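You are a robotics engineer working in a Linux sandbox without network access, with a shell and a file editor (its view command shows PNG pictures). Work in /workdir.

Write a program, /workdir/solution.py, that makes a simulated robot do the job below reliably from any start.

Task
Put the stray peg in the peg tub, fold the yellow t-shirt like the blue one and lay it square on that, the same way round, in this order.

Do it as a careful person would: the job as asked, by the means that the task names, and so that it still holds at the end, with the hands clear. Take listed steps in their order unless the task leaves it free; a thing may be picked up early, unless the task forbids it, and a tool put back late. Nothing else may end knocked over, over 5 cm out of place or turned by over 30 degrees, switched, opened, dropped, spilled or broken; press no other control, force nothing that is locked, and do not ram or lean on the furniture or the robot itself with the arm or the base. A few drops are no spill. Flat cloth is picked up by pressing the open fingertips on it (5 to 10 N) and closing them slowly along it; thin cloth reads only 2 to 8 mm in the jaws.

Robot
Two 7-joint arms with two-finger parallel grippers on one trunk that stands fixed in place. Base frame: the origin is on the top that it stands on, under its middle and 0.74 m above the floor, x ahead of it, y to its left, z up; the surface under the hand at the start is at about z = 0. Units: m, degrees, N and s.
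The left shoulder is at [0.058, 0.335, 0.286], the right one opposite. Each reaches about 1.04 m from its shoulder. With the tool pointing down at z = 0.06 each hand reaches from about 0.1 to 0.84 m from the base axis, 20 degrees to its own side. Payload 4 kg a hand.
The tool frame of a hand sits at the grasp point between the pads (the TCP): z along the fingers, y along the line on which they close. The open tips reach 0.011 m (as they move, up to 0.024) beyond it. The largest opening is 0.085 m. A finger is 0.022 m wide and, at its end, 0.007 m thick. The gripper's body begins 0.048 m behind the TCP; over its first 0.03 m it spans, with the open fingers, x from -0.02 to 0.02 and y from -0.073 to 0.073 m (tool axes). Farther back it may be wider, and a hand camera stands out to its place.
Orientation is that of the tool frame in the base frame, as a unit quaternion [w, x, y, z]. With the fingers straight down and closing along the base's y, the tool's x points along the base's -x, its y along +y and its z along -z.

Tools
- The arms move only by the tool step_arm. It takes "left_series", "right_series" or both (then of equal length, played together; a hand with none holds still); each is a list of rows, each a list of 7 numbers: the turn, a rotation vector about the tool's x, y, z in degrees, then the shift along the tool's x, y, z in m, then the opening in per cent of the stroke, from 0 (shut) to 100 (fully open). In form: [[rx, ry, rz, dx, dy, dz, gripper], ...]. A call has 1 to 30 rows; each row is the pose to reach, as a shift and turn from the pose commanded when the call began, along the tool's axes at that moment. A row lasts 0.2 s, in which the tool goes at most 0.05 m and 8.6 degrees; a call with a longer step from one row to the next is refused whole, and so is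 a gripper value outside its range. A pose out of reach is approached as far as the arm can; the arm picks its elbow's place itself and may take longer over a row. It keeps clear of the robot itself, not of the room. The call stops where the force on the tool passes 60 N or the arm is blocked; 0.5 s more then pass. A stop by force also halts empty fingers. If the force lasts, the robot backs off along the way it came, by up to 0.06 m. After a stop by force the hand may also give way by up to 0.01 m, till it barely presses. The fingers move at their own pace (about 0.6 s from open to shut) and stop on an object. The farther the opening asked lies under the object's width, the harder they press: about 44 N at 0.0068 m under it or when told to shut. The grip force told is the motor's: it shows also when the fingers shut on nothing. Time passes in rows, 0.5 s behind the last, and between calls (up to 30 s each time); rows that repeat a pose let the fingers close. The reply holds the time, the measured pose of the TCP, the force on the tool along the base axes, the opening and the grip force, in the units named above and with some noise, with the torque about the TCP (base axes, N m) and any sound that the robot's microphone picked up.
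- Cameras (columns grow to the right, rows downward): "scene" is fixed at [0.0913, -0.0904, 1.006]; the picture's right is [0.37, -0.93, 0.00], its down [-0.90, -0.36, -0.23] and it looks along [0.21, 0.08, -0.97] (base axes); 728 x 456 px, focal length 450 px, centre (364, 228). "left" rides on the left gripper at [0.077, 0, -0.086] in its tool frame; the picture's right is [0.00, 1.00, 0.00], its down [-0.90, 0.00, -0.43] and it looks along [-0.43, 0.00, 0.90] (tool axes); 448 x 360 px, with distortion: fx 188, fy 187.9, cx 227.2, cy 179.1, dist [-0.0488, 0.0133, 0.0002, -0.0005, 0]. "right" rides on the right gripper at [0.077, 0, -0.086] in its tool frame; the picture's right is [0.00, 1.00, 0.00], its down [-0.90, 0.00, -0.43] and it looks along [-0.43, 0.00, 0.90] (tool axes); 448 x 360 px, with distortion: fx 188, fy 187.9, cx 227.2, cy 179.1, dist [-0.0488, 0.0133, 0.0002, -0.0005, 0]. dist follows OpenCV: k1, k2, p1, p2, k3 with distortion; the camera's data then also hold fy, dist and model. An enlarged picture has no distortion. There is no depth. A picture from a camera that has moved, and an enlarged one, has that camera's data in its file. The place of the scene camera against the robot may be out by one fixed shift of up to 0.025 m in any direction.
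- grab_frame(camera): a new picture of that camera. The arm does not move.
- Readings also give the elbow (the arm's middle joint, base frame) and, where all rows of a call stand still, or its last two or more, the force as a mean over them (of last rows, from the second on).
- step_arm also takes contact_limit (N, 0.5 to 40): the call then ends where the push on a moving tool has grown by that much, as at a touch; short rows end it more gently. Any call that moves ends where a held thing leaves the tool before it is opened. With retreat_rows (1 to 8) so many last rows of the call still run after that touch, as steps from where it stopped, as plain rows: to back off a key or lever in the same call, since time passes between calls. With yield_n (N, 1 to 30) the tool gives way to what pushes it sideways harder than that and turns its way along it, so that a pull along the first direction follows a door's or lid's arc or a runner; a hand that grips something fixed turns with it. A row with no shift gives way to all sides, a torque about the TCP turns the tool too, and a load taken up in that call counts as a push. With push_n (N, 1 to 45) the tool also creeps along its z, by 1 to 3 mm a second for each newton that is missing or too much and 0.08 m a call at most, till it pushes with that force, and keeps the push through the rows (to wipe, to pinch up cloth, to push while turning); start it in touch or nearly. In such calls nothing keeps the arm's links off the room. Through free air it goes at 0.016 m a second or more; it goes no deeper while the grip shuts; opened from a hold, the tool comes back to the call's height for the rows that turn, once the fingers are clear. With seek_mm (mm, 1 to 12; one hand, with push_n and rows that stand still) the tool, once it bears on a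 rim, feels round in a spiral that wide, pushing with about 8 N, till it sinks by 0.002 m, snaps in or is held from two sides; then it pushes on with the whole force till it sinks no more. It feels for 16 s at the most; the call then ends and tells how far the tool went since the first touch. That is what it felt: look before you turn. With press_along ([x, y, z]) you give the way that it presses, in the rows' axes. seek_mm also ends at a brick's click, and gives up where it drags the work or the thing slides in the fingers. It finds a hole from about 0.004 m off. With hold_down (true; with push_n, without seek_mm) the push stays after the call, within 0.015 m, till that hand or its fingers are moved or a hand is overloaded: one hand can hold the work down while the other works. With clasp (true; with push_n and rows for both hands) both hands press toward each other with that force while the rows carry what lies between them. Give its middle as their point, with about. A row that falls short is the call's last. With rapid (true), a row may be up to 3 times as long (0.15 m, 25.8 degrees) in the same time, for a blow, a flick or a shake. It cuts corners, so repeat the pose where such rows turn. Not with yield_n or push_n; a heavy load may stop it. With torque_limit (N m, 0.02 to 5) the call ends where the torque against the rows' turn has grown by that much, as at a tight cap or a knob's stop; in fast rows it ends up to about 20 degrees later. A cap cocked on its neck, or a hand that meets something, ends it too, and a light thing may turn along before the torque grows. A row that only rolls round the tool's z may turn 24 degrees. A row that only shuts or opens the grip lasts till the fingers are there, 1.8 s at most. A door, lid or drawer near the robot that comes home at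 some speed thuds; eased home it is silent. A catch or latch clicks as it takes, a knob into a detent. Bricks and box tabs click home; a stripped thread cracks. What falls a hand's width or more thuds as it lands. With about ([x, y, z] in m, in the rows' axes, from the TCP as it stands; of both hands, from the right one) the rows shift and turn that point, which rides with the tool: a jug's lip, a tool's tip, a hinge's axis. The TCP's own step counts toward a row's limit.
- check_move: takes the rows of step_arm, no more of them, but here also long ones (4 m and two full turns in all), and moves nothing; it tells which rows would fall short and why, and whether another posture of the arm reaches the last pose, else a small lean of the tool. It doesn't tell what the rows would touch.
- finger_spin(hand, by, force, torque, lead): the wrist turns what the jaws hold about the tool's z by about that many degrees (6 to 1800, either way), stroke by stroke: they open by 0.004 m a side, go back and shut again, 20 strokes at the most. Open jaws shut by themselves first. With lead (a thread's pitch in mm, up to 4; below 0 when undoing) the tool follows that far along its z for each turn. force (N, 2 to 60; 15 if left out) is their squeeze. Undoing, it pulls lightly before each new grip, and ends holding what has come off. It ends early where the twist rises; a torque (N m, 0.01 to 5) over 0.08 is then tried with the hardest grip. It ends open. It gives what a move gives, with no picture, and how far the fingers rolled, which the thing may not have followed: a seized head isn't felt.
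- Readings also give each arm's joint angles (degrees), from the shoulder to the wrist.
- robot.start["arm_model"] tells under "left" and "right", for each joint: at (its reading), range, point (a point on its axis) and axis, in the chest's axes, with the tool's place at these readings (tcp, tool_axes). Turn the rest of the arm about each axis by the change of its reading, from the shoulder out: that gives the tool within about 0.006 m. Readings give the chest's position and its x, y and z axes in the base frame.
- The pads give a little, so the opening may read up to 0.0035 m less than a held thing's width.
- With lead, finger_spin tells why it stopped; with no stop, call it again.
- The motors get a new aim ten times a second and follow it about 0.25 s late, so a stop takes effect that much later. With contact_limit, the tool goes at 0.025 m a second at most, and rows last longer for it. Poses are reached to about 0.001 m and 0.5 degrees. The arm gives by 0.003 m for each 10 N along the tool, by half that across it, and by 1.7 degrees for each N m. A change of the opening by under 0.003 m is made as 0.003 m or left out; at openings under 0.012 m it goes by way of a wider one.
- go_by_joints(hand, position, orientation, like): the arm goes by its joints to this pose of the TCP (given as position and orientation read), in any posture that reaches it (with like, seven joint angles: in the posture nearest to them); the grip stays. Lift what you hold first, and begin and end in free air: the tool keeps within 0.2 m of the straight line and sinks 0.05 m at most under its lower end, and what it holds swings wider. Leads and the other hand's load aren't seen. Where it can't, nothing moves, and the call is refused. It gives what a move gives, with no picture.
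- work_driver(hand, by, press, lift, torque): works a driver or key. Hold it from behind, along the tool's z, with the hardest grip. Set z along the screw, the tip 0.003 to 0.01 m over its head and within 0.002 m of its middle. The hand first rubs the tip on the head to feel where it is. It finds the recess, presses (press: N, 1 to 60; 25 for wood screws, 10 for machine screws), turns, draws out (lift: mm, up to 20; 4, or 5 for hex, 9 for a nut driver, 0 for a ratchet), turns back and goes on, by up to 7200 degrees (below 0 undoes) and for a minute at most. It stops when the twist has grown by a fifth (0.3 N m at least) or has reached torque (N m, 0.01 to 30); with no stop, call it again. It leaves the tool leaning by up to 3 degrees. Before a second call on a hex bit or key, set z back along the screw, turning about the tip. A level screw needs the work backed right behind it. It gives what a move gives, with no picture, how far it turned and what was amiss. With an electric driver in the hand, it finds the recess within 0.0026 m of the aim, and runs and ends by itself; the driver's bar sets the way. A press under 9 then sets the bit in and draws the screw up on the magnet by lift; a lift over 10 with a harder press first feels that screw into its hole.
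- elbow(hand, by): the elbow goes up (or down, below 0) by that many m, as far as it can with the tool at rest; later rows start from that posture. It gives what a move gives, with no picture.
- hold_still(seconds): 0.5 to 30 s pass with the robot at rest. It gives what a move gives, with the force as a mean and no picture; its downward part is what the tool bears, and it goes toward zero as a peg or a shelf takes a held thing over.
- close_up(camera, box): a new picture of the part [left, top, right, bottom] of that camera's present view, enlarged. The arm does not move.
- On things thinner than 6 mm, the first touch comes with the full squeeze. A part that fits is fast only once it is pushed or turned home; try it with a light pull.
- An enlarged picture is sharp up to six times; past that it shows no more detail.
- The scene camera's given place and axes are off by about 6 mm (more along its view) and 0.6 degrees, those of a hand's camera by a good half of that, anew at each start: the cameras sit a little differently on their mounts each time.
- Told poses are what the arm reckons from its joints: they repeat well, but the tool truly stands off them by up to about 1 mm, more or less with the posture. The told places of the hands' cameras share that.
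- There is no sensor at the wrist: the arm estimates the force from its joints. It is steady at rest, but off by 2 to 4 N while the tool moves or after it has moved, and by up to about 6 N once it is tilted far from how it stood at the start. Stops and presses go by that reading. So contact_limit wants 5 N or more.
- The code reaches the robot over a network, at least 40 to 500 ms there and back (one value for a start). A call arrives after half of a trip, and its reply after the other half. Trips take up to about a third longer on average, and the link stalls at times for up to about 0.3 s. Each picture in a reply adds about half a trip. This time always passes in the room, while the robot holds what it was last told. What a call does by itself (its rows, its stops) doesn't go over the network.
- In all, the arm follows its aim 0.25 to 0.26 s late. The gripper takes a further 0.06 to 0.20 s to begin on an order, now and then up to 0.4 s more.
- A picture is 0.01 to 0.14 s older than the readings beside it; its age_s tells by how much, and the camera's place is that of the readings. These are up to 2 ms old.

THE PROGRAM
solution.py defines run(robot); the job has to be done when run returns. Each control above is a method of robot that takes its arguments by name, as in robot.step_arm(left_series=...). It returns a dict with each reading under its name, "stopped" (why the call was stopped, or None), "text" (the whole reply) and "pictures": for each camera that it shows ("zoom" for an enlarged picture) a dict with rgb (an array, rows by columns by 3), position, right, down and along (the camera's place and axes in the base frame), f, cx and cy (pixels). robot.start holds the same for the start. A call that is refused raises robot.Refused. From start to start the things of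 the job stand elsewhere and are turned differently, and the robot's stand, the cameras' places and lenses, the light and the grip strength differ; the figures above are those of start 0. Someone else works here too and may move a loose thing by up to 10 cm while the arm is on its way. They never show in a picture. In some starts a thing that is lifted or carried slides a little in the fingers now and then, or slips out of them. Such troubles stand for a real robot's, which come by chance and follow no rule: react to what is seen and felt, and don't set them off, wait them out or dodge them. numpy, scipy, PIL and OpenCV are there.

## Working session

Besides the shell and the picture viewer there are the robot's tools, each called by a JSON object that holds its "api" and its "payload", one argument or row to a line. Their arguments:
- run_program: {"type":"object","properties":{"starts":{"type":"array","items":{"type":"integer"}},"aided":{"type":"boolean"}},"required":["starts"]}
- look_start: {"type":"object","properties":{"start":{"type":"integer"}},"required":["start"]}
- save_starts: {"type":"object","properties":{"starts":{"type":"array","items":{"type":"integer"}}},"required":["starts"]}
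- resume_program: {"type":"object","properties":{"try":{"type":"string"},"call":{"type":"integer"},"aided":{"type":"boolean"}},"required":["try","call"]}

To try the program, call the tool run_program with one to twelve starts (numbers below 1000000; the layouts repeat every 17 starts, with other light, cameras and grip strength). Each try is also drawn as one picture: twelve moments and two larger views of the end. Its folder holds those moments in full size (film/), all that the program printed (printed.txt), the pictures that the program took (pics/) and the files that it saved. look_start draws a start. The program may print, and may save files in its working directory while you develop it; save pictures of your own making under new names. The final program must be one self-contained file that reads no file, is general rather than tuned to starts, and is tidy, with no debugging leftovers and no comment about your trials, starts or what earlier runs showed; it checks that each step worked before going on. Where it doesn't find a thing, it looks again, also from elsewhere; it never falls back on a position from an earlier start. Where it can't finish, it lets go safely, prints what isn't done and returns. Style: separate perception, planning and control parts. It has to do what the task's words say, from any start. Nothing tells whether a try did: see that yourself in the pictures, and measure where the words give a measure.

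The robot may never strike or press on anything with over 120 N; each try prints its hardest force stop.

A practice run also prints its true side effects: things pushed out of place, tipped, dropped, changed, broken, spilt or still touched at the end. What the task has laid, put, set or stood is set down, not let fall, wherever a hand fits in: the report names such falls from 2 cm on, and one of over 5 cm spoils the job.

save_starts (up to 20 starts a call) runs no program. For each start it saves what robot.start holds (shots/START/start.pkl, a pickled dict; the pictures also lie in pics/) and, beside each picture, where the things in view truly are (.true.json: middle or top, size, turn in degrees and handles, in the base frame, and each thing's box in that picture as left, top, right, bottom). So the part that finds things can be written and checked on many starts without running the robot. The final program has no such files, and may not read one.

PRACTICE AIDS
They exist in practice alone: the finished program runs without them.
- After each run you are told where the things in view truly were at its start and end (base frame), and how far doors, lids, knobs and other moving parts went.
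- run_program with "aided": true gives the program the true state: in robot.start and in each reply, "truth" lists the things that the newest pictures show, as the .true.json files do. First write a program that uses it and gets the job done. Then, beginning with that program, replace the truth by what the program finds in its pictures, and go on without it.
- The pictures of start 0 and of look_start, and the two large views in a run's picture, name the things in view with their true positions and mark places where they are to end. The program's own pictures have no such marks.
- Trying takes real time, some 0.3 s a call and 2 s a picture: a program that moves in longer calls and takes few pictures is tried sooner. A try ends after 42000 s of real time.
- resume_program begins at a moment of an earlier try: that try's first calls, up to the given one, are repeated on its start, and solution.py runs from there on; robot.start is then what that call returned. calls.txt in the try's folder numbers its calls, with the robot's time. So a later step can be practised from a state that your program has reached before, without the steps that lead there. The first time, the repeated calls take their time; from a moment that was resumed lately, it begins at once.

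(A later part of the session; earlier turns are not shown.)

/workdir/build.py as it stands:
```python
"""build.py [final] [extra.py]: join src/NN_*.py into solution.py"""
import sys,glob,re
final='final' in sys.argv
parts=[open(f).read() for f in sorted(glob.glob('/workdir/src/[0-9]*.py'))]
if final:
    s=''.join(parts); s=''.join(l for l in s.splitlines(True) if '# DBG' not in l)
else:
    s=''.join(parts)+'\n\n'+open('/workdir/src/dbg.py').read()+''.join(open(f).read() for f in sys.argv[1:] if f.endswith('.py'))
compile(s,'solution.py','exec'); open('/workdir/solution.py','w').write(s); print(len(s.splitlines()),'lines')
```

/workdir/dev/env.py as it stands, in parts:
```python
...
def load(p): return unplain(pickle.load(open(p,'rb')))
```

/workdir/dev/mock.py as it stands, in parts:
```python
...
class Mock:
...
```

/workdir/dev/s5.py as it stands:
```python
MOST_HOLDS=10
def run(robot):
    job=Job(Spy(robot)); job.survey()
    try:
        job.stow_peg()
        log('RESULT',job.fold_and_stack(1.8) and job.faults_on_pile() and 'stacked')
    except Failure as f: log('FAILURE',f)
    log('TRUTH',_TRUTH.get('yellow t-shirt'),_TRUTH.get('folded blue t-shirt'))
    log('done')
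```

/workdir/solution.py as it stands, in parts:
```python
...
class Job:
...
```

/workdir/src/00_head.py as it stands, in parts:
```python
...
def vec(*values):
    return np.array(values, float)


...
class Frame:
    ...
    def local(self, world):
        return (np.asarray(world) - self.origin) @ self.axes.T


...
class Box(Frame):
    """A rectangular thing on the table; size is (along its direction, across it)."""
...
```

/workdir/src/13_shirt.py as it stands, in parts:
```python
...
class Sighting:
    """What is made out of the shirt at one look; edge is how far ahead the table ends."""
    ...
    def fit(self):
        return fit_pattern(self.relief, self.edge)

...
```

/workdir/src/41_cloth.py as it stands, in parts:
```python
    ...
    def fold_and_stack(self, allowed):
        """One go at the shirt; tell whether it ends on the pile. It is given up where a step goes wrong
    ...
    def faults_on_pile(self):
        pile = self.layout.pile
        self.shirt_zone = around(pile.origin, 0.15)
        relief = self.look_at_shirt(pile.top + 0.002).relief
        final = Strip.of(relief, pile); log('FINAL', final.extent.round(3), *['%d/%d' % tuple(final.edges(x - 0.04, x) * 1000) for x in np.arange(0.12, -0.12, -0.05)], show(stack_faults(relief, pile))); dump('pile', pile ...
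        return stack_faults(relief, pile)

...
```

```bash
cd /workdir; cat src/30_control.py src/31_eyes.py src/40_job.py
```

```text
# ======================================================================================
# Control
# ======================================================================================

@dataclass
class To:
    """A waypoint; what is left out stays as it is. Without a lean, the hand leans as near to the
    wish as its arm allows. It takes at least so many rows of at most that step to get there."""
    p: np.ndarray = None
    side: float = None
    lean: np.ndarray = None
    gap: float = None
    wish: tuple = (0, 0)
    rows: int = 1
    step: float = None

    def after(self, hand, pose):
        lean = self.lean
        if lean is None:
            lean = pose.lean if self.p is None else easy_lean(hand, self.p, self.wish)
        return Pose(pose.p if self.p is None else self.p, pose.side if self.side is None else self.side,
                    np.array(lean, float), pose.gap if self.gap is None else self.gap)


def to(pose, **how):
    return To(p=pose.p, side=pose.side, lean=pose.lean, gap=pose.gap, **how)


def joined(stages):
    """One set of ways from several that follow each other."""
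    return {hand: [w for stage in stages for w in stage[hand]] for hand in stages[0]}


class Arms:
    """Moves both hands through waypoints given in the base frame."""

    def __init__(self, robot):
        self.robot = robot
        self.state = robot.hold_still(seconds=0.5)
        self.aim = {h: self.measured(h, self.gap(h) if self.gap(h) > 0.015 else 0.0) for h in HANDS}

    def position(self, hand):
        return np.array(self.state[hand + "_position"])

    def gap(self, hand):
        return self.state[hand + "_finger_gap"]

    def force(self, hand):
        return np.array(self.state[hand + "_contact_force"])

    def measured(self, hand, gap):
        rotation = Rotation.from_quat(np.roll(self.state[hand + "_orientation"], -1))
        fingers = rotation.apply([0, 0, 1.0])
        lean = unit(fingers[:2]) * np.degrees(np.arccos(np.clip(-fingers[2], -1, 1)))
        side = bearing((tilt(lean).inv() * rotation).apply([1.0, 0, 0]))
        roll = -OUTWARD[hand] * self.state[hand + "_joint angles"][6]
        about = neutral_side(hand, self.position(hand), lean) + roll
        return Pose(self.position(hand), about + wrap(side - about), lean, gap)

    @staticmethod
    def between(hand, start, end):
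        """Close poses along the straight way, leaning more where the arm would else be cramped."""
        poses = [start.toward(end, t) for t in np.linspace(0, 1, 11)]
        allowed = 0.5 + max(arm_strain(hand, q.p, q.lean) for q in (start, end))
        return [q if arm_strain(hand, q.p, q.lean) <= allowed else replace(q, lean=easy_lean(hand, q.p, q.lean))
                for q in poses]

    def rows(self, ways, fast):
        """The poses, row by row, that take the hands through their waypoints in step."""
        rows = {h: [self.aim[h]] for h in ways}
        for stage in itertools.zip_longest(*ways.values(), fillvalue=To()):
            lines = {h: self.between(h, rows[h][-1], w.after(h, rows[h][-1])) for h, w in zip(ways, stage)}
            needs = [[max(np.hypot(b.side - a.side, length(b.lean - a.lean)) / (22 if fast else 7.5),
                          length(b.p - a.p) / (w.step or (0.12 if fast else 0.045)), w.rows / 10)
                      for a, b in zip(line, line[1:])] for line, w in zip(lines.values(), stage)]
            passed = np.r_[0, np.cumsum(np.max(needs, 0))]
            marks = np.interp(np.linspace(0, passed[-1], int(np.ceil(passed[-1] - 1e-6)) + 1)[1:], passed, range(11))
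            for h, line in lines.items():
                rows[h] += [line[k].toward(line[k + 1], mark - k) for mark in marks for k in [min(int(mark), 9)]]
        return {h: poses[1:] for h, poses in rows.items()}

    def series(self, rows):
        """Rows of poses as the steps from the present aim that the robot takes."""
        out = {}
        for hand, poses in rows.items():
            origin, back = self.aim[hand].p, self.aim[hand].rotation.inv()
            out[hand + "_series"] = [[*(back * q.rotation).as_rotvec(degrees=True).tolist(),
                                      *back.apply(q.p - origin).tolist(),
                                      float(min(100, 100 * q.gap / STROKE))] for q in poses]
        return out

    def move(self, ways, fast=False, **options):
        """Take each hand of ways through its waypoints; tell whether all were reached."""
        rows = self.rows(ways, fast)
        if fast:
            options["rapid"] = True
        for first in range(0, len(next(iter(rows.values()))), 30):
            part = {h: poses[first:first + 30] for h, poses in rows.items()}
            self.state = self.robot.step_arm(**self.series(part), **options)
            short = bool(self.state["stopped"]) or "out of reach" in self.state["text"]
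            for h, poses in part.items():
                self.aim[h] = self.measured(h, poses[-1].gap) if short else poses[-1]
            note(self, list(part))  # DBG
            if short:
                return False
        return True

    def travel(self, ways):
        """Move fast through free air, one hand after the other where the arms would else meet."""
        def room(order):
            now, least = dict(self.aim), 0.03
            for part in order:
                for poses in zip(*self.rows(part, False).values()):
                    now.update(zip(part, poses))
                    least = min(least, room_between(now))
            return round(float(least), 3)

        orders = [[ways]] + [[{h: ways[h]} for h in hands] for hands in itertools.permutations(ways)]
        if len(max(orders, key=room)) > 1: log('  in turn', [room(o) for o in orders])  # DBG
        return all(self.move(part, fast=True) for part in max(orders, key=room))

    def reaches(self, ways):
        """Whether the robot finds every waypoint in reach; nothing moves."""
        rows = self.rows(ways, True)
        stride = -(-len(next(iter(rows.values()))) // 30)
        try:
            reply = self.robot.check_move(**self.series({h: r[::-stride][::-1] for h, r in rows.items()}))
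        except self.robot.Refused:
            return True
        if "fall short" in reply["text"]: log('  check:', reply['text'][:200])  # DBG
        return "fall short" not in reply["text"]

    def straighten(self, hand):
        """Bring an elbow that has swung aside back over the line from the shoulder to the wrist."""
        joints = self.state[hand + "_joint angles"]
        if abs(joints[2]) < 20:
            return
        aim = self.aim[hand]
        try:
            self.state = self.robot.go_by_joints(
                hand=hand, position=aim.p.tolist(), orientation=np.roll(aim.rotation.as_quat(), 1).tolist(),
                like=[joints[0] - joints[2], joints[1], 0.0, joints[3], 0.0, joints[5], joints[6]])
        except self.robot.Refused as refusal:  # DBG
            log('refused', refusal); return  # DBG
        except self.robot.Refused:
            return
        self.aim[hand] = self.measured(hand, aim.gap)
        log('  straighten', hand, joints, self.state[hand + "_joint angles"]); note(self, [hand])  # DBG


class Eyes:
    """Takes pictures with the hands' cameras and corrects them."""

    def __init__(self, robot):
        self.robot = robot
        self.mounting = {h: np.zeros(6) for h in HANDS}
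        self.gains = {h: np.ones(3) for h in HANDS}

    def adjusted(self, view):
        return view.corrected(self.mounting).balanced(self.gains[view.hand])

    def whole(self, hand):
        return View.of(hand, self.robot.grab_frame(camera=hand)["pictures"][hand])

    def close_ups(self, whole, points, zoom=2.4):
        """Enlarged pictures that together show the points."""
        size = vec(*whole.rgb.shape[1::-1])
        pixels = whole.project(points)
        low, high = np.clip([pixels.min(0) - 6, pixels.max(0) + 6], 0, size)
        counts = np.clip(np.ceil((high - low) * zoom / size), 1, 2).astype(int)
        tile = np.maximum((high - low) / counts + 8, size / 5)
        views = []
        for index in np.ndindex(*counts):
            corner = np.clip(low + (high - low) * (np.array(index) + 0.5) / counts - tile / 2, 0, size - tile)
            box = [int(v) for v in (*corner, *(corner + tile))]
            views.append(View.of(whole.hand, self.robot.close_up(camera=whole.hand, box=box)["pictures"]["zoom"]))
        return views

    def plate(self, views, grid):
        return Plate.of([self.adjusted(v) for v in views], grid)


# ======================================================================================
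# The job
# ======================================================================================

WHOLE_TABLE = Grid.over((0.0, -0.8), (0.8, 0.9), 0.003)
MOST_HOLDS = 30  # in one go at spreading the shirt
STRICTNESS = (0.85, 0.9, 0.95, 1.0, 1.0, 1.1)  # the largest fault that is let pass in each go at folding it


class Job:
    def __init__(self, robot):
        self.arms, self.eyes = Arms(robot), Eyes(robot)
        self.start_views = [View.of(h, robot.start["pictures"][h]) for h in HANDS]
        self.layout = None
        self.shirt_zone = around((0.4, 0.1), 0.22)
        self.floor = np.zeros(3)
        self.laid = Laid()
        self.missed = []

    # ---- looking ---------------------------------------------------------------------

    def rise(self):
        """Take hands that are near the table up, and away from the robot."""
        low = [h for h, aim in self.arms.aim.items() if aim.p[2] < 0.15]
        if low:
            self.arms.travel({h: [To(p=vec(max(aim.p[0], 0.2), aim.p[1], 0.17), wish=aim.lean)]
                              for h, aim in self.arms.aim.items() if h in low})

    def watch(self, zone):
        """Hold both cameras side by side, facing a zone of the table; returns their whole views."""
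        self.rise()
        self.arms.travel({h: [To(p=q.p, side=q.side, wish=q.lean), To(gap=q.gap, rows=2)]
                          for h, q in viewpoints(zone).items()})
        for hand in HANDS:
            self.arms.straighten(hand)
        return [self.eyes.whole(h) for h in HANDS]

    def shirt_close_ups(self, view, zoom=2.4):
        shirt = WHOLE_TABLE.points()[shirt_mask(self.eyes.plate([view], WHOLE_TABLE))]
        return self.eyes.close_ups(view, shirt, zoom) if len(shirt) else []

    def survey(self):
        """Calibrate the cameras, and find the table's edges, the tub and the pile."""
        arms, eyes = self.arms, self.eyes
        arms.move({h: [To(p=vec(0.4, 0.1 + 0.19 * OUTWARD[h], 0.42), side=90 * np.sign(arms.aim[h].side),
                          gap=STROKE), To()] for h in HANDS}, fast=True)
        views = [eyes.whole(h) for h in HANDS]
        close = [c for v in views for c in self.shirt_close_ups(v, 1)]
        views += self.watch(around((0.47, 0.1), 0.22))
        close += [c for v in views[2:] for c in self.shirt_close_ups(v, 1)]
        views += self.start_views
        dump('calib', (views, close))  # DBG
        eyes.gains = {h: colour_gains([eyes.plate([v], WHOLE_TABLE) for v in views if v.hand == h]) for h in HANDS}
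        eyes.mounting = calibrate([v.balanced(eyes.gains[v.hand]) for v in views + close],
                                  Grid.over((0.1, -0.35), (0.66, 0.65), 0.0015))
        plates = [eyes.plate([v], WHOLE_TABLE) for v in views]
        self.layout = Layout(table_top(plates), None, None)
        self.note_things(plates)
        for spot in ((0.35, 0.0), (0.35, 0.3), (0.5, 0.0), (0.5, 0.3)):
            if self.layout.tub is None or self.layout.pile is None:
                self.note_things([eyes.plate([v], WHOLE_TABLE) for v in self.watch(around(spot, 0.22))])
        if self.layout.tub is None or self.layout.pile is None:
            raise Failure("the tub or the pile was not found")
        log('layout', self.layout)  # DBG

    def note_things(self, plates):
        """Bring the places of the tub and the pile up to date, each from the best view of it."""
        for name, find in (("tub", find_tub), ("pile", find_pile)):
            known = getattr(self.layout, name)
            found = [(length(box.origin - p.eye[:2]), k, box) for k, p in enumerate(plates)
                     for box in [find(p, self.layout.table)]
                     if box is not None and (known is None or (box.size > known.size - 0.012).all())]
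            if found and (known is None or not same_place(known, min(found)[2])):
                setattr(self.layout, name, min(found)[2])

    def plate_near(self, hand, spot, reach=0.16):
        """A fine top view round a spot, from where the hand is."""
        grid = Grid.over(spot - reach, spot + reach, 0.001)
        return self.eyes.plate([self.eyes.whole(hand)], grid)

    # ---- the peg ---------------------------------------------------------------------

    def search_peg(self):
        """The peg's box where it lies about, or None."""
        fine = Grid.over((0.0, -0.6), (0.7, 0.7), 0.0015)
        for spot in ((0.25, 0.0), (0.45, 0.0), (0.25, 0.3)):
            views = self.watch(around(spot, 0.2))
            self.note_things([self.eyes.plate([v], WHOLE_TABLE) for v in views])
            for view in views[::-1]:
                below = np.array([(x, view.position[1] + y, 0) for x in (0.04, 0.66) for y in (-0.35, 0.2)])
                peg = find_peg(self.eyes.plate([view] + self.eyes.close_ups(view, below, 1.6), fine), self.layout.table)
                if peg is not None:
                    return peg
        return None

    def handiest(self, hand, p, closing, gap):
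        """The easier of the two poses at p in which a hand closes along a bearing."""
        side = self.arms.aim[hand].side
        return min(grasp_poses(hand, p, closing, gap), key=lambda way: way[0] + abs(way[1].side - side) / 500)[1]

    def pick_peg(self, hand, peg):
        """Go over the peg, aim anew till it lies where it was seen, and take it; tell if it is held."""
        arms = self.arms
        for _ in range(4):
            grasp = self.handiest(hand, at(peg.origin, 0.026), peg.angle + 90, 0.034)
            log('peg', peg, grasp, awkwardness(hand, grasp))  # DBG
            over = grasp.p - 0.135 * finger_axis(grasp.lean)
            arms.travel({hand: [To(p=over, side=grasp.side, wish=grasp.lean, gap=0.05), To()],
                         OTHER[hand]: [to(ASIDE[OTHER[hand]])]})
            aimed, peg = peg, find_peg(self.plate_near(hand, peg.origin), self.layout.table)
            if peg is None:
                return False
            if same_place(peg, aimed):
                break
        else:
            return False
        slant = abs(finger_axis(grasp.lean)[:2] @ heading(peg.angle + 90))
        place = at(peg.origin, 0.026 + slant * grasp.gap / 4)
        side = grasp.side + wrap(2 * (peg.angle - grasp.side)) / 2
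        return arms.move({hand: [To(p=place - 0.05 * finger_axis(grasp.lean), side=side, lean=grasp.lean, gap=grasp.gap, rows=3),
                                 To(p=place, lean=grasp.lean, rows=3), To(gap=0, rows=4)]}) and self.holds_peg(hand)

    def holds_peg(self, hand):
        return 0.005 < self.arms.gap(hand) < 0.025

    def set_peg_in_tub(self, hand):
        """Carry the held peg, level as it lay, over the tub's middle and lower it till it touches."""
        arms = self.arms
        grasp, tub = arms.aim[hand], self.layout.tub
        height = grasp.p[2]
        if not arms.move({hand: [To(p=at(grasp.p, 0.11), wish=grasp.lean)]}):
            return
        for _ in range(4):
            side = self.handiest(hand, at(tub.origin, height), tub.angle + 90, 0.0).side
            lean = easy_lean(hand, at(tub.origin, height), Frame(vec(0, 0), side - grasp.side).world(grasp.lean))
            if not arms.move({hand: [To(p=at(tub.origin, 0.13), side=side, wish=lean), To()]}):
                return
            aimed, tub = tub, find_tub_below(self.plate_near(hand, tub.origin, 0.22), tub)
            log('tub', tub)  # DBG
            if tub is None:
                tub = self.look_for_tub(hand, aimed)
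            elif same_place(tub, aimed):
                break
        self.layout.tub = tub
        if self.holds_peg(hand) and arms.move({hand: [To(p=at(tub.origin, height + 0.016), lean=lean)]}):
            arms.move({hand: [To(p=at(tub.origin, height - 0.002), lean=lean, rows=4)]}, contact_limit=6)
            arms.move({hand: [To(p=arms.aim[hand].p + vec(0, 0, 0.001), lean=lean, gap=0.028, rows=3),
                              To(p=at(tub.origin, 0.1), lean=lean), To(p=at(tub.origin, 0.22), wish=lean)]})

    def look_for_tub(self, hand, tub):
        """Look from higher up for a tub that is no longer where it was."""
        self.arms.move({hand: [To(p=at(tub.origin, 0.36)), To()]})
        return find_tub(self.eyes.plate([self.eyes.whole(hand)], WHOLE_TABLE), self.layout.table) or tub

    def peg_is_stowed(self, hand):
        """Look into the tub from close above."""
        tub = self.layout.tub
        if length(self.arms.position(hand)[:2] - tub.origin) > 0.03:
            self.arms.travel({hand: [To(p=at(tub.origin, 0.22)), To()], OTHER[hand]: [to(ASIDE[OTHER[hand]])]})
        return peg_in_tub(self.plate_near(hand, tub.origin), tub)

    def stow_peg(self):
        for _ in range(6):
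            peg, tub = self.search_peg(), self.layout.tub
            hand = "right" if (peg or tub).origin[1] + tub.origin[1] < 0.3 else "left"
            held = peg is not None and self.pick_peg(hand, peg)
            if held:
                self.set_peg_in_tub(hand)
            self.let_go(hand)
            if (held or peg is None) and self.peg_is_stowed(hand):
                return
        raise Failure("the peg could not be put in the tub")

    def let_go(self, hand):
        """Open a hand, having first lowered to the table whatever it still holds."""
        aim = self.arms.aim[hand]
        if aim.gap == 0:
            if self.arms.gap(hand) > 0.0008 and aim.p[2] > 0.035:
                self.arms.move({hand: [To(p=at(aim.p, 0.08), wish=aim.lean)]})
                self.arms.move({hand: [To(p=at(aim.p, 0.028), wish=aim.lean)]}, contact_limit=6)
            self.arms.move({hand: [To(gap=0.028, rows=3)]})
```

```bash
cd /workdir; cat src/41_cloth.py src/dbg.py; cat dev/t15.py dev/mock.py dev/env.py
```

```text
    # ---- handling cloth --------------------------------------------------------------

    def look_at_shirt(self, lowest=-0.015):
        """See how the shirt lies, from a place where both cameras see all of it; its edge lies no lower than given."""
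        eyes = self.eyes
        for turn, spot in enumerate((None, None, None, (0.36, 0.3), (0.48, 0.0), None)):
            views = self.watch(self.shirt_zone if spot is None else around(spot, 0.22))
            wide = [eyes.plate([v], WHOLE_TABLE) for v in views]
            self.note_things(wide)
            masks = [shirt_mask(p) for p in wide]
            if (masks[0] & masks[1]).sum() * WHOLE_TABLE.cell ** 2 < 0.008:
                continue
            places = WHOLE_TABLE.cells[masks[0] | masks[1]]
            cut = WHOLE_TABLE.cells[np.logical_or(*(m & ~morph(p.seen, cv2.MORPH_ERODE, 2) for p, m in zip(wide, masks)))]
            reaches = np.vstack([places, cut + 0.03 * unit(cut - places.mean(0))])
            self.shirt_zone = np.array([reaches.min(0), reaches.max(0)])
            if len(cut): log('  cut', self.shirt_zone.round(2).tolist())  # DBG
            if len(cut) and turn < 2:
                continue
            grid = Grid.over(places.min(0) - 0.03, places.max(0) + 0.03, 0.00125)
            plates = [eyes.plate([v] + eyes.close_ups(v, WHOLE_TABLE.points()[m]), grid) for v, m in zip(views, masks)]
            relief = relief_of(plates, [shirt_mask(p) for p in plates], lowest, max(0.105, lowest + 0.07))
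            if relief.area > 0.085:
                self.floor = lowest_plane(relief)
            relief = levelled(relief, self.floor, (plates[0].eye + plates[1].eye) / 2)
            snapshot(self, plates, relief)  # DBG
            return Sighting(relief, self.layout.edge)
        raise Failure("the yellow shirt was not found")

    def holding(self):
        return [h for h in HANDS if self.arms.aim[h].gap == 0 and self.arms.gap(h) > 0.0007]

    def approach(self, pinches):
        """Waypoints to just over the pinches; a hand without one stands aside."""
        return {h: [To(p=pinches[h].p - 0.06 * finger_axis(pinches[h].lean), side=pinches[h].side,
                       lean=pinches[h].lean, gap=pinches[h].gap)] if h in pinches else [to(ASIDE[h])]
                for h in HANDS}

    def descent(self, pinches):
        """Waypoints that set the open fingertips on the cloth and close them along the table."""
        ways = {}
        for hand, q in pinches.items():
            slant = abs(finger_axis(q.lean)[:2] @ heading(q.side + 90))
            p = q.p + vec(0, 0, slant * q.gap / 4)
            ways[hand] = [To(p=p - 0.012 * finger_axis(q.lean), lean=q.lean, rows=2), To(p=p, lean=q.lean, rows=2),
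                          To(p=q.p + vec(0, 0, 0.002), lean=q.lean, gap=0, rows=5)]
        return ways

    def can_reach(self, pinches):
        ways = self.approach(pinches)
        for hand, q in pinches.items():
            ways[hand].append(to(q))
        return self.arms.reaches(ways)

    def pinch(self, pinches):
        """Pinch the cloth, farther in with a hand that misses it; tell whether every hand has it."""
        if not (self.arms.travel(self.approach(pinches)) and self.arms.move(self.descent(pinches))):
            return False
        again = {h: replace(q, p=q.p + at(0.013 * q.inward, 0)) for h, q in pinches.items() if h not in self.holding()}
        if again:
            log('MISSED', list(again))  # DBG
            lift = {h: [To(p=pinches[h].p - 0.03 * finger_axis(q.lean), lean=q.lean, rows=2),
                        To(p=q.p - 0.04 * finger_axis(q.lean), lean=q.lean, gap=q.gap, rows=4)] for h, q in again.items()}
            self.arms.move(joined([lift, self.descent(again)]))
        return set(self.holding()) == set(pinches)

    def release(self, sweep=(0, 0)):
        """Open the closed hands, stroke the cloth that stands up in them down by sweep, and rise."""
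        ways = {}
        for hand, aim in self.arms.aim.items():
            if aim.gap == 0:
                swept = aim.p + at(sweep, 0.002)
                ways[hand] = [To(p=aim.p + vec(0, 0, 0.002), lean=aim.lean, gap=0.022, rows=3),
                              To(p=swept, lean=aim.lean, step=0.015), To(p=swept + vec(0, 0, 0.06), lean=aim.lean)]
        if ways:
            self.arms.move(ways, fast=True)

    def abreast(self, middle, angle, span, z, sides, **how):
        """One waypoint for each hand of sides: span apart, across the direction angle."""
        ways = {}
        for hand, side in sides.items():
            p = at(middle + heading(angle + 90) * OUTWARD[hand] * span / 2, z)
            neutral = neutral_side(hand, p, vec(0, 0))
            ways[hand] = [To(p=p, side=np.clip(side + angle, neutral - 140, neutral + 140), **how)]
        return ways

    def hang_up(self, hold):
        """Lift the pinched shirt and turn it to hang across the table; returns the hands' sides."""
        ends = np.array([hold.pinches[h].p[:2] for h in HANDS])
        span, goal = length(ends[0] - ends[1]), self.hanging_place()
        sides = {h: hold.pinches[h].side + hold.turn for h in HANDS}
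        stages = [self.abreast(ends.mean(0) + (goal - ends.mean(0)) * t ** 1.3, -hold.turn * (1 - t), span * 0.97,
                               TIP_ON_TABLE + (HANG_HEIGHT - TIP_ON_TABLE) * t ** 0.8, sides, step=0.05)
                  for t in (0.1, 0.3, 0.55, 0.8, 1)]
        self.arms.move(joined(stages))
        return sides

    def hanging_place(self):
        between = (self.layout.tub.origin[1] + self.layout.pile.origin[1]) / 2
        return vec(min(0.42, self.layout.edge - 0.1), np.clip(between, 0.03, 0.14))

    def span(self):
        return float(length(self.arms.position("left") - self.arms.position("right")))

    def stretch(self, sides):
        """Draw the hands apart till the cloth between them is taut."""
        self.arms.move(self.abreast(self.hanging_place(), 0, 0.52, HANG_HEIGHT, sides, step=0.015), contact_limit=6)

    def lay(self, place, span, sides, sideways):
        """Lay the hanging shirt so that its lower end trails."""
        path = laying_path(self.layout, place, span, sideways)
        start, now = place.world((path[0][0], 0)), np.mean([self.arms.aim[h].p[:2] for h in sides], 0)
        stages = [self.abreast(now + (start - now) * t, place.angle * t, span, path[0][1], sides)
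                  for t in (np.linspace(0, 1, 4)[1:] if sideways else [1])]
        stages += [self.abreast(place.world((ahead, 0)), place.angle, span, z, sides, rows=3 if k == 0 else 2)
                   for k, (ahead, z) in enumerate(path[1:])]
        cloth = place.world(np.vstack([footprint(span, sideways), (hanging_length(span) - 0.03, 0)]))
        self.shirt_zone = np.array([cloth.min(0) - 0.02, cloth.max(0)])
        return self.arms.move(joined(stages))

    def put_down(self, sides, hold=None):
        """Lay the shirt down from whichever hands hold it, and let go."""
        kind, face_up = (hold.kind, hold.face_up) if hold else ("corners", None)
        for _ in range(3):
            hands = self.holding()
            if not hands:
                break
            span = self.span() - 0.012 if len(hands) == 2 else 0.0
            spans = (0.4, 0.6) if kind == "sleeves" else (HEM_WIDTH - 0.08, HEM_WIDTH + 0.04)
            if not spans[0] < span < spans[1]:
                kind, face_up = "corners", None
            if len(hands) == 1:
                self.arms.move({OTHER[hands[0]]: [To(gap=0.03, rows=2), to(ASIDE[OTHER[hands[0]]])]}, fast=True)
            place = laying_place(self.layout, span, hands, kind == "turn")
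            log('lay', kind, hands, round(span, 3), place.origin.round(3), round(place.angle))  # DBG
            if self.lay(place, span, {h: sides[h] for h in hands}, kind == "turn") or self.arms.aim[hands[0]].p[2] < 0.07:
                self.laid = Laid(place, kind, 1 + self.laid.times * (kind == self.laid.kind), span,
                                 {h: hold.sleeves[h] if hold else 0.0 for h in hands}, face_up)
                return self.release(-0.025 * heading(place.angle))
        self.laid = Laid()
        self.let_go_of_all()

    def let_go_of_all(self):
        for hand in HANDS:
            self.let_go(hand)

    def shake_out(self, hold):
        """Pinch, lift, stretch and lay the shirt."""
        if not self.pinch(hold.pinches):
            self.missed += [q.p[:2] for h, q in hold.pinches.items() if h not in self.holding()]
            return self.release()
        self.missed = []
        sides = self.hang_up(hold)
        if len(self.holding()) == 2:
            self.stretch(sides)
        held_snapshot(self)  # DBG
        self.put_down(sides, hold)

    def first_in_reach(self, options):
        """The first hold or move that is in reach and keeps off places where a pinch has just failed."""
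        for option in itertools.islice(options, 10):
            if all(length(q.p[:2] - xy) > 0.015 for q in option.pinches.values() for xy in self.missed):
                if self.can_reach(option.pinches):
                    log('PLAN', getattr(option, 'kind', 'move'), {h: (q.p[:2].round(3).tolist(), round(q.side), q.lean.round().tolist()) for h, q in option.pinches.items()}, np.round(list(getattr(option, 'sleeves', {}).values()), 1), round(getattr(option, 'turn', 0)), round(option.cost, 2)); dump('hold%02d' % _N[0], option)  # DBG
                    return option
        return None

    # ---- the shirt -------------------------------------------------------------------

    def spread(self):
        """Work the shirt till it lies flat, face down, its collar away from the robot."""
        for _ in range(MOST_HOLDS):
            seen = self.look_at_shirt()
            if seen.lies_flat() and not seen.face_up and abs(seen.fit.angle) < 42 and self.laid.kind != "fold":
                return seen
            hold = self.first_in_reach(spreading_holds(self.layout, seen, self.laid))
            if hold is None:
                raise Failure("no corners of the shirt are in reach")
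            self.shake_out(hold)
        raise Failure("the shirt could not be spread flat")

    def make(self, moves):
        """Make the first of the moves that is in reach; tell whether the cloth was held throughout."""
        move = self.first_in_reach(moves)
        self.laid = Laid(kind="fold")
        if move is None:
            return False
        if not self.pinch(move.pinches):
            self.release()
            return False
        done = self.arms.move({h: [to(poses[h], step=0.03) for poses in move.path] for h in move.pinches})
        done = done and set(self.holding()) == set(move.pinches)
        if done or all(self.arms.aim[h].p[2] < 0.16 for h in self.holding()):
            self.release(move.sweep if done else (0, 0))
        else:
            self.bring_back()
        return done

    def bring_back(self):
        """Take a shirt that is left hanging from the hands back to the free part of the table."""
        sides = {h: self.arms.aim[h].side for h in self.holding()}
        self.arms.travel({h: [To(p=aim.p + vec(0.06, 0, 0.1), wish=aim.lean)] for h, aim in self.arms.aim.items()})
        self.put_down(sides)

    def turn_in_sides(self, seen, half):
        """Fold in the sleeves and the sides, the second so as to make up for the first; returns the strip or None."""
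        if not self.make(side_folds(self.layout, seen, seen.fit, 1, half)):
            return None
        frame, seen = seen.fit, self.look_at_shirt()
        strip = Strip.of(seen.relief, frame).by_open_side(1)
        wider = np.median(strip.sides(-0.22, -0.06)[:, 0]) - half
        log('HALF wider %.0f' % (wider * 1000), 'shift', (frame.local(strip.world((-0.2, 0)))[1] * 1000).round(), round(strip.angle - frame.angle, 1), strip.sides(-0.38, -0.3).mean(0).round(3))  # DBG
        if abs(wider) > 0.035 or not self.make(side_folds(self.layout, seen, strip, -1, half - 0.6 * wider)):
            return None
        return Strip.of(self.look_at_shirt(0.0).relief, strip).squared(-0.3, -0.05)

    def look_at_pile(self):
        """Measure the pile's top shirt closely."""
        for shift in ((0, 0), (-0.06, 0), (0.06, 0)):
            views = self.watch(around(self.layout.pile.origin + shift, 0.15))
            self.note_things([self.eyes.plate([v], WHOLE_TABLE) for v in views])
            middle = self.layout.pile.origin
            grid = Grid.over(middle - 0.22, middle + 0.22, 0.00125)
            rim = np.array([at(middle + 0.14 * heading(a), 0.04) for a in range(0, 360, 30)])
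            pile = measure_pile([self.eyes.plate([v] + self.eyes.close_ups(v, rim, 1), grid) for v in views], self.floor)
            log('PILE', pile)  # DBG
            if pile is not None:
                self.layout.pile = pile
                return pile
        raise Failure("the blue shirt was not found")

    def fold_and_stack(self, allowed):
        """One go at the shirt; tell whether it ends on the pile. It is given up where a step goes wrong
        or leaves a fault that is larger than allowed."""
        seen = self.spread()
        pile = self.look_at_pile()
        strip = self.turn_in_sides(seen, pile.size[1] / 2)
        if strip: log('STRIP', strip.extent.round(3), *['%d/%d' % tuple(strip.edges(x - 0.04, x) * 1000) for x in np.arange(0, -0.4, -0.05)], show(strip_faults(strip, pile)))  # DBG
        if strip is None or max(strip_faults(strip, pile).values()) > allowed:
            return False
        if not self.make(cross_folds(self.layout, strip, pile.size[0] + 0.006)):
            return False
        self.shirt_zone = around(strip.world((-0.11, 0)), 0.15)
        packet = Strip.of(self.look_at_shirt(0.004).relief, strip).squared(-0.21, -0.05)
        log('PACKET', round(packet.angle - strip.angle, 1), packet.extent.round(3), *['%d/%d' % tuple(packet.edges(x - 0.04, x) * 1000) for x in np.arange(0, -0.25, -0.05)], show(packet_faults(packet, pile)))  # DBG
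        if max(packet_faults(packet, pile).values()) > allowed:
            return False
        return self.make(carries(self.layout, packet, self.look_at_pile()))

    def faults_on_pile(self):
        pile = self.layout.pile
        self.shirt_zone = around(pile.origin, 0.15)
        relief = self.look_at_shirt(pile.top + 0.002).relief
        final = Strip.of(relief, pile); log('FINAL', final.extent.round(3), *['%d/%d' % tuple(final.edges(x - 0.04, x) * 1000) for x in np.arange(0.12, -0.12, -0.05)], show(stack_faults(relief, pile))); dump('pile', pile)  # DBG
        return stack_faults(relief, pile)

    def stack_shirt(self):
        """Fold and stack the shirt till it is seen to lie neatly; the first goes are judged most strictly."""
        for allowed in STRICTNESS:
            if self.fold_and_stack(allowed + 0.15) and max(self.faults_on_pile().values()) < allowed:
                return
        raise Failure("the yellow shirt does not lie neatly on the pile")
import time as _time, pickle as _pickle
_T0 = _time.time(); _log = open('log.txt', 'w')
def log(*a): print(*a, file=_log, flush=True)
def note(s, hs):
    st = s.state
    extra = [l for l in st['text'].split('\n') if 'as much as was asked' not in l and not l.startswith(('time', 'left_', 'right_', 'chest', 'left joints', 'right joints', 'stops so', 'hardest press'))]
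    log(f"  [{st['time']:.1f} {_time.time()-_T0:.0f}s]", *[f"| {h[0]} {np.round(s.position(h),3)} s{s.aim[h].side:.0f} l{np.round(s.aim[h].lean)} d{np.round((s.position(h)-s.aim[h].p)*1000)} g{s.gap(h)*1000:.1f} F{st[h+'_contact_force']} e{st[h+'_elbow'][1]:.2f}" for h in hs], *(['\n    >>', extra, [st[h+'_joint angles'] for h in hs]] if extra else []))
import dataclasses as _dc
def _plain(o):
    if _dc.is_dataclass(o): return {'__c': type(o).__name__, **{f.name: _plain(getattr(o, f.name)) for f in _dc.fields(o)}}
    if isinstance(o, dict): return {k: _plain(v) for k, v in o.items()}
    if isinstance(o, (list, tuple)): return [_plain(v) for v in o]
    if isinstance(o, np.ndarray) and o.ndim == 3 and o.shape[2] == 3 and o.size > 9000: return np.clip(o + .5, 0, 255).astype('u1')
    return o
def dump(name, obj): _pickle.dump(_plain(obj), open(name + '.pkl', 'wb'))
_N = [0]; _TRUTH = {}
class Spy:
    def __init__(s, r): s._r = r
    def __getattr__(s, k):
        f = getattr(s._r, k)
        if k not in ('grab_frame', 'close_up'): return f
        def g(**kw):
            r = f(**kw)
            for t in r.get('truth', []):
                if 'centre' in t: _TRUTH[t['name']] = t
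            return r
        return g
def snapshot(job, plates, relief):
    _N[0] += 1; t = _TRUTH.get('yellow t-shirt', {})
    dump('look%02d' % _N[0], dict(plates=plates, relief=relief, layout=job.layout, truth=dict(_TRUTH), laid=job.laid, floor=job.floor, time=job.arms.state['time']))
    log('LOOK', _N[0], 'area %.3f' % relief.area, 'open', t.get('lies_open'), 'floor', job.floor.round(4))
def held_snapshot(job):
    job.eyes.robot.grab_frame(camera='scene'); t = _TRUTH.get('yellow t-shirt')
    log('HELD span %.3f' % job.span(), [round(job.arms.gap(h) * 1000, 1) for h in HANDS], t and {h: np.round(length(np.array(t['own_corners'] + [t['neck']]) - job.arms.position(h)) * 100).astype(int).tolist() for h in HANDS})
def show(f): return ' '.join('%s=%.1f' % (k[:3], v) for k, v in f.items())
from mock import *
d=load('/workdir/runs/026_start29/look09.pkl'); S=Sighting(d['relief'],d['layout'].edge); R=Mock(); job=Job(R); job.layout=d['layout']
def cut(f):
    m=S.relief.mask&f(*np.moveaxis(S.fit.local(S.relief.grid.cells),-1,0)); return Sighting(replace(S.relief,mask=m),S.edge)
looks=iter([S,cut(lambda a,c:c<.092),cut(lambda a,c:abs(c)<.094),cut(lambda a,c:(abs(c)<.094)&(a>-.22)),S])
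job.look_at_shirt=lambda:next(looks); job.look_at_pile=lambda:Box(vec(.442,.259),18.4,vec(.2174,.1777),.0386)
print(job.fold_and_stack(),R.t)
from env import *
def note(*a): pass
import builtins
G=sys.modules['env'].__dict__
G['note']=lambda *a:None; G['held_snapshot']=lambda *a:None; G['_N']=[0]; G['snapshot']=lambda *a:None
class Mock:
    class Refused(Exception): pass
    def __init__(s):
        s.p={'left':vec(.4,.25,.4),'right':vec(.4,-.1,.4)}; s.r={h:Pose(0,0,vec(0,0),0).rotation for h in HANDS}; s.g={h:.085 for h in HANDS}; s.t=0; s.trace=[]
        s.start={'pictures':{h:dict(rgb=np.zeros((4,4,3)),right=[1,0,0],down=[0,1,0],along=[0,0,1],position=[0,0,0],f=1,cx=1,cy=1) for h in HANDS}}
    def st(s):
        d={'stopped':None,'text':'','time':s.t}
        for h in HANDS: d.update({h+'_position':s.p[h],h+'_orientation':np.roll(s.r[h].as_quat(),1),h+'_finger_gap':max(s.g[h],.003),h+'_contact_force':[0,0,0],h+'_joint angles':[0]*7})
        return d
    def hold_still(s,**k): return s.st()
    def check_move(s,**k): return s.st()
    def step_arm(s,rapid=False,contact_limit=None,**k):
        for h in HANDS:
            rows=k.get(h+'_series')
            if not rows: continue
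            assert len(rows)<=30; p0,r0=s.p[h],s.r[h]
            for row in rows:
                r=r0*Rotation.from_rotvec(row[:3],degrees=True); p=p0+r0.apply(row[3:6]); f=3 if rapid else 1
                assert length(p-s.p[h])<=.05*f and np.degrees((s.r[h].inv()*r).magnitude())<=8.6*f and 0<=row[6]<=100,(h,length(p-s.p[h]),np.degrees((s.r[h].inv()*r).magnitude()))
                s.p[h],s.r[h],s.g[h]=p,r,row[6]*STROKE/100; s.trace.append((h,p,s.g[h]))
        s.t+=.2*len(rows or k['left_series'])+.5
        return s.st()
import glob,sys,os,pickle,json
sys.path.insert(0,'/workdir/dev')
from viz import sheet
exec(compile(''.join(open(_f).read() for _f in sorted(glob.glob('/workdir/src/[0-9]*.py'))),'/workdir/solution.py','exec'))
np.set_printoptions(precision=3,suppress=True,linewidth=200)
VERB=[True]
def log(*a):
    if VERB[0]: print(*a)
def dump(*a): pass
def bgr(i): return np.ascontiguousarray(i[:,:,::-1])
def draw(R,hm=0.05,size=None,scale=1.0,span=0.56):
    """colour and height side by side, centred, fixed span; returns images and a point mapper"""
    c=(R.points.min(0)+R.points.max(0))/2; g=Grid.over(c-span/2,c+span/2,span/(size or 374))
    idx=R.grid.index(g.cells)[...,::-1].astype('f4')
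    m=cv2.remap(R.mask.astype('u1'),idx,None,cv2.INTER_NEAREST)>0
    a=cv2.remap(R.rgb.astype('f4'),idx,None,cv2.INTER_LINEAR); a=np.where(m[...,None],a,a*0.45)
    h=cv2.remap(R.height.astype('f4'),idx,None,cv2.INTER_LINEAR)
    b=cv2.applyColorMap(np.clip((h+0.003)/hm*255,0,255).astype('u1'),cv2.COLORMAP_TURBO)*m[...,None]
    px=lambda p:tuple(int(round(x)) for x in g.index(np.array(p)[:2])[::-1])
    return bgr(np.clip(a,0,255).astype('u1')),b.astype('u1'),px
def unplain(o):
    if isinstance(o,dict) and o.get('__c')=='Hold': o.setdefault('sleeves',{})
    if isinstance(o,dict) and '__c' in o: return globals()[o['__c']](**{k:unplain(v) for k,v in o.items() if k!='__c'})
    if isinstance(o,dict): return {k:unplain(v) for k,v in o.items()}
    if isinstance(o,list): return [unplain(v) for v in o]
    return o
def load(p): return unplain(pickle.load(open(p,'rb')))
```

```bash
cd /workdir/dev; cat >> env.py <<'E'
def show(f): return ' '.join('%s=%.1f' % (k[:3], v) for k, v in f.items())
E
cat > t15.py <<'E'
from mock import *
import time
d=load('/workdir/runs/026_start29/look09.pkl'); S=Sighting(d['relief'],d['layout'].edge); R=Mock(); job=Job(R); job.layout=d['layout']
def cut(f):
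    m=S.relief.mask&f(*np.moveaxis(S.fit.local(S.relief.grid.cells),-1,0)); return Sighting(replace(S.relief,mask=m),S.edge)
pre=[Sighting(load('/workdir/runs/026_start29/look%02d.pkl'%k)['relief'],S.edge) for k in range(1,9)]
looks=iter(pre+[S,cut(lambda a,c:c<.092),cut(lambda a,c:abs(c)<.094),cut(lambda a,c:(abs(c)<.094)&(a>-.22)),S])
job.look_at_shirt=lambda *a:next(looks); job.look_at_pile=lambda:Box(vec(.442,.259),18.4,vec(.2264,.1867),.0436)
t=time.time()
print(job.fold_and_stack(5),R.t,time.time()-t)
print(job.faults_on_pile())
E
python3 t15.py 2>&1 | cut -c1-220
```

```text
  flat? mis 22.1 ang 20 [0.7 0.3 0.  0. ] up [0.045 0.052 0.054]
PLAN corners {'left': ([0.34, 0.088], 86, [0.0, 0.0]), 'right': ([0.513, -0.033], 40, [0.0, 0.0])} [0.4 0.8] -55 0.07
lay corners ['left', 'right'] 0.508 [ 0.17 -0.09] 10
  flat? mis 17.3 ang 141 [0.9 0.6 0.  0. ] up [0.016 0.033 0.037]
PLAN corners {'left': ([0.098, -0.149], -45, [0.0, 0.0]), 'right': ([0.456, -0.069], 42, [0.0, 0.0])} [0.7 0.7] -103 1.04
lay corners ['left', 'right'] 0.508 [ 0.17 -0.09] 10
  flat? mis 14.7 ang 164 [0.9 0.9 0.  0. ] down [0.005 0.008 0.022]
PLAN corners {'left': ([0.172, 0.146], 33, [10.0, 16.0]), 'right': ([0.549, 0.031], 90, [0.0, 0.0])} [0.5 1. ] -73 0.93
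lay corners ['left', 'right'] 0.508 [ 0.17 -0.09] 10
  flat? mis 12.1 ang 51 [0.7 0.5 0.8 0.9] up [0.01  0.022 0.028]
PLAN sleeves {'left': ([0.182, 0.174], 49, [14.0, 22.0]), 'right': ([0.509, -0.1], 50, [0.0, 0.0])} [0.8 0.8] -50 0.75
lay sleeves ['left', 'right'] 0.508 [ 0.17 -0.09] 10
  flat? mis 16.6 ang 106 [1.  0.6 0.  0. ] down [0.008 0.018 0.023]
PLAN corners {'left': ([0.075, 0.116], -77, [-8.0, 12.0]), 'right': ([0.345, -0.157], 14, [-4.0, 0.0])} [0.8 0.5] -45 0.57
lay corners ['left', 'right'] 0.508 [ 0.17 -0.09] 10
  flat? mis 10.0 ang -59 [0.8 0.9 0.8 0.3] up [0.005 0.015 0.026]
PLAN turn {'left': ([0.336, 0.181], -24, [0.0, 0.0]), 'right': ([0.1, 0.044], 74, [-4.0, -14.0])} [0. 0.] 60 0.31
lay corners ['left', 'right'] 0.508 [ 0.17 -0.09] 10
  flat? mis 12.0 ang 97 [1.  1.  0.1 0.1] down [0.005 0.01  0.013]
PLAN hem {'left': ([0.407, 0.093], -38, [0.0, 0.0]), 'right': ([0.438, -0.19], 72, [0.0, 0.0])} [0. 0.] -6 0.0
lay corners ['left', 'right'] 0.508 [ 0.17 -0.09] 10
  flat? mis 17.3 ang -90 [0.  0.5 0.3 1. ] up [0.008 0.019 0.029]
PLAN corners {'left': ([0.468, 0.112], -52, [0.0, 0.0]), 'right': ([0.133, -0.114], 70, [-4.0, -12.0])} [0.5 0.8] 56 0.26
lay corners ['left', 'right'] 0.508 [ 0.17 -0.09] 10
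  flat? mis 4.1 ang -20 [1.  1.  0.7 1. ] down [0.005 0.006 0.007]
PLAN move {'left': ([0.494, 0.098], -24, [0.0, -0.0]), 'right': ([0.18, 0.177], 27, [12.0, 6.0])} [] 0 0.26
HALF wider 10 shift -9.0 -1.6 [ 0.097 -0.151]
PLAN move {'left': ([0.091, -0.099], -54, [0.0, -0.0]), 'right': ([0.352, -0.266], -19, [-6.0, 0.0])} [] 0 0.19
  in turn [-0.084, -0.084, 0.03]
STRIP [-0.427  0.005] 94/-93 94/-93 94/-93 94/-93 93/-94 93/-94 93/-95 92/-95 wid=0.0 sid=0.1 hem=0.0
PLAN move {'left': ([0.159, 0.112], 54, [6.0, 12.0]), 'right': ([0.104, -0.03], -26, [-18.0, 6.0])} [] 0 1.35
  in turn [0.012, 0.022, -0.045]
PACKET 0.3 [-0.22   0.005] 94/-93 93/-93 94/-93 93/-94 93/-94 len=0.2 wid=0.0 sid=0.0 squ=0.0
PLAN move {'left': ([0.348, 0.045], 69, [-6.0, -12.0]), 'right': ([0.293, -0.103], 69, [0.0, -6.0])} [] 0 1.34
True 159.1 20.441980838775635
FINAL [-0.457  0.015] 0/0 0/0 -151/-327 -131/-377 -101/-416 way=inf
{'way round': inf}
```

```bash
cd /workdir; python3 build.py dev/s5.py
```

```text
2016 lines
```

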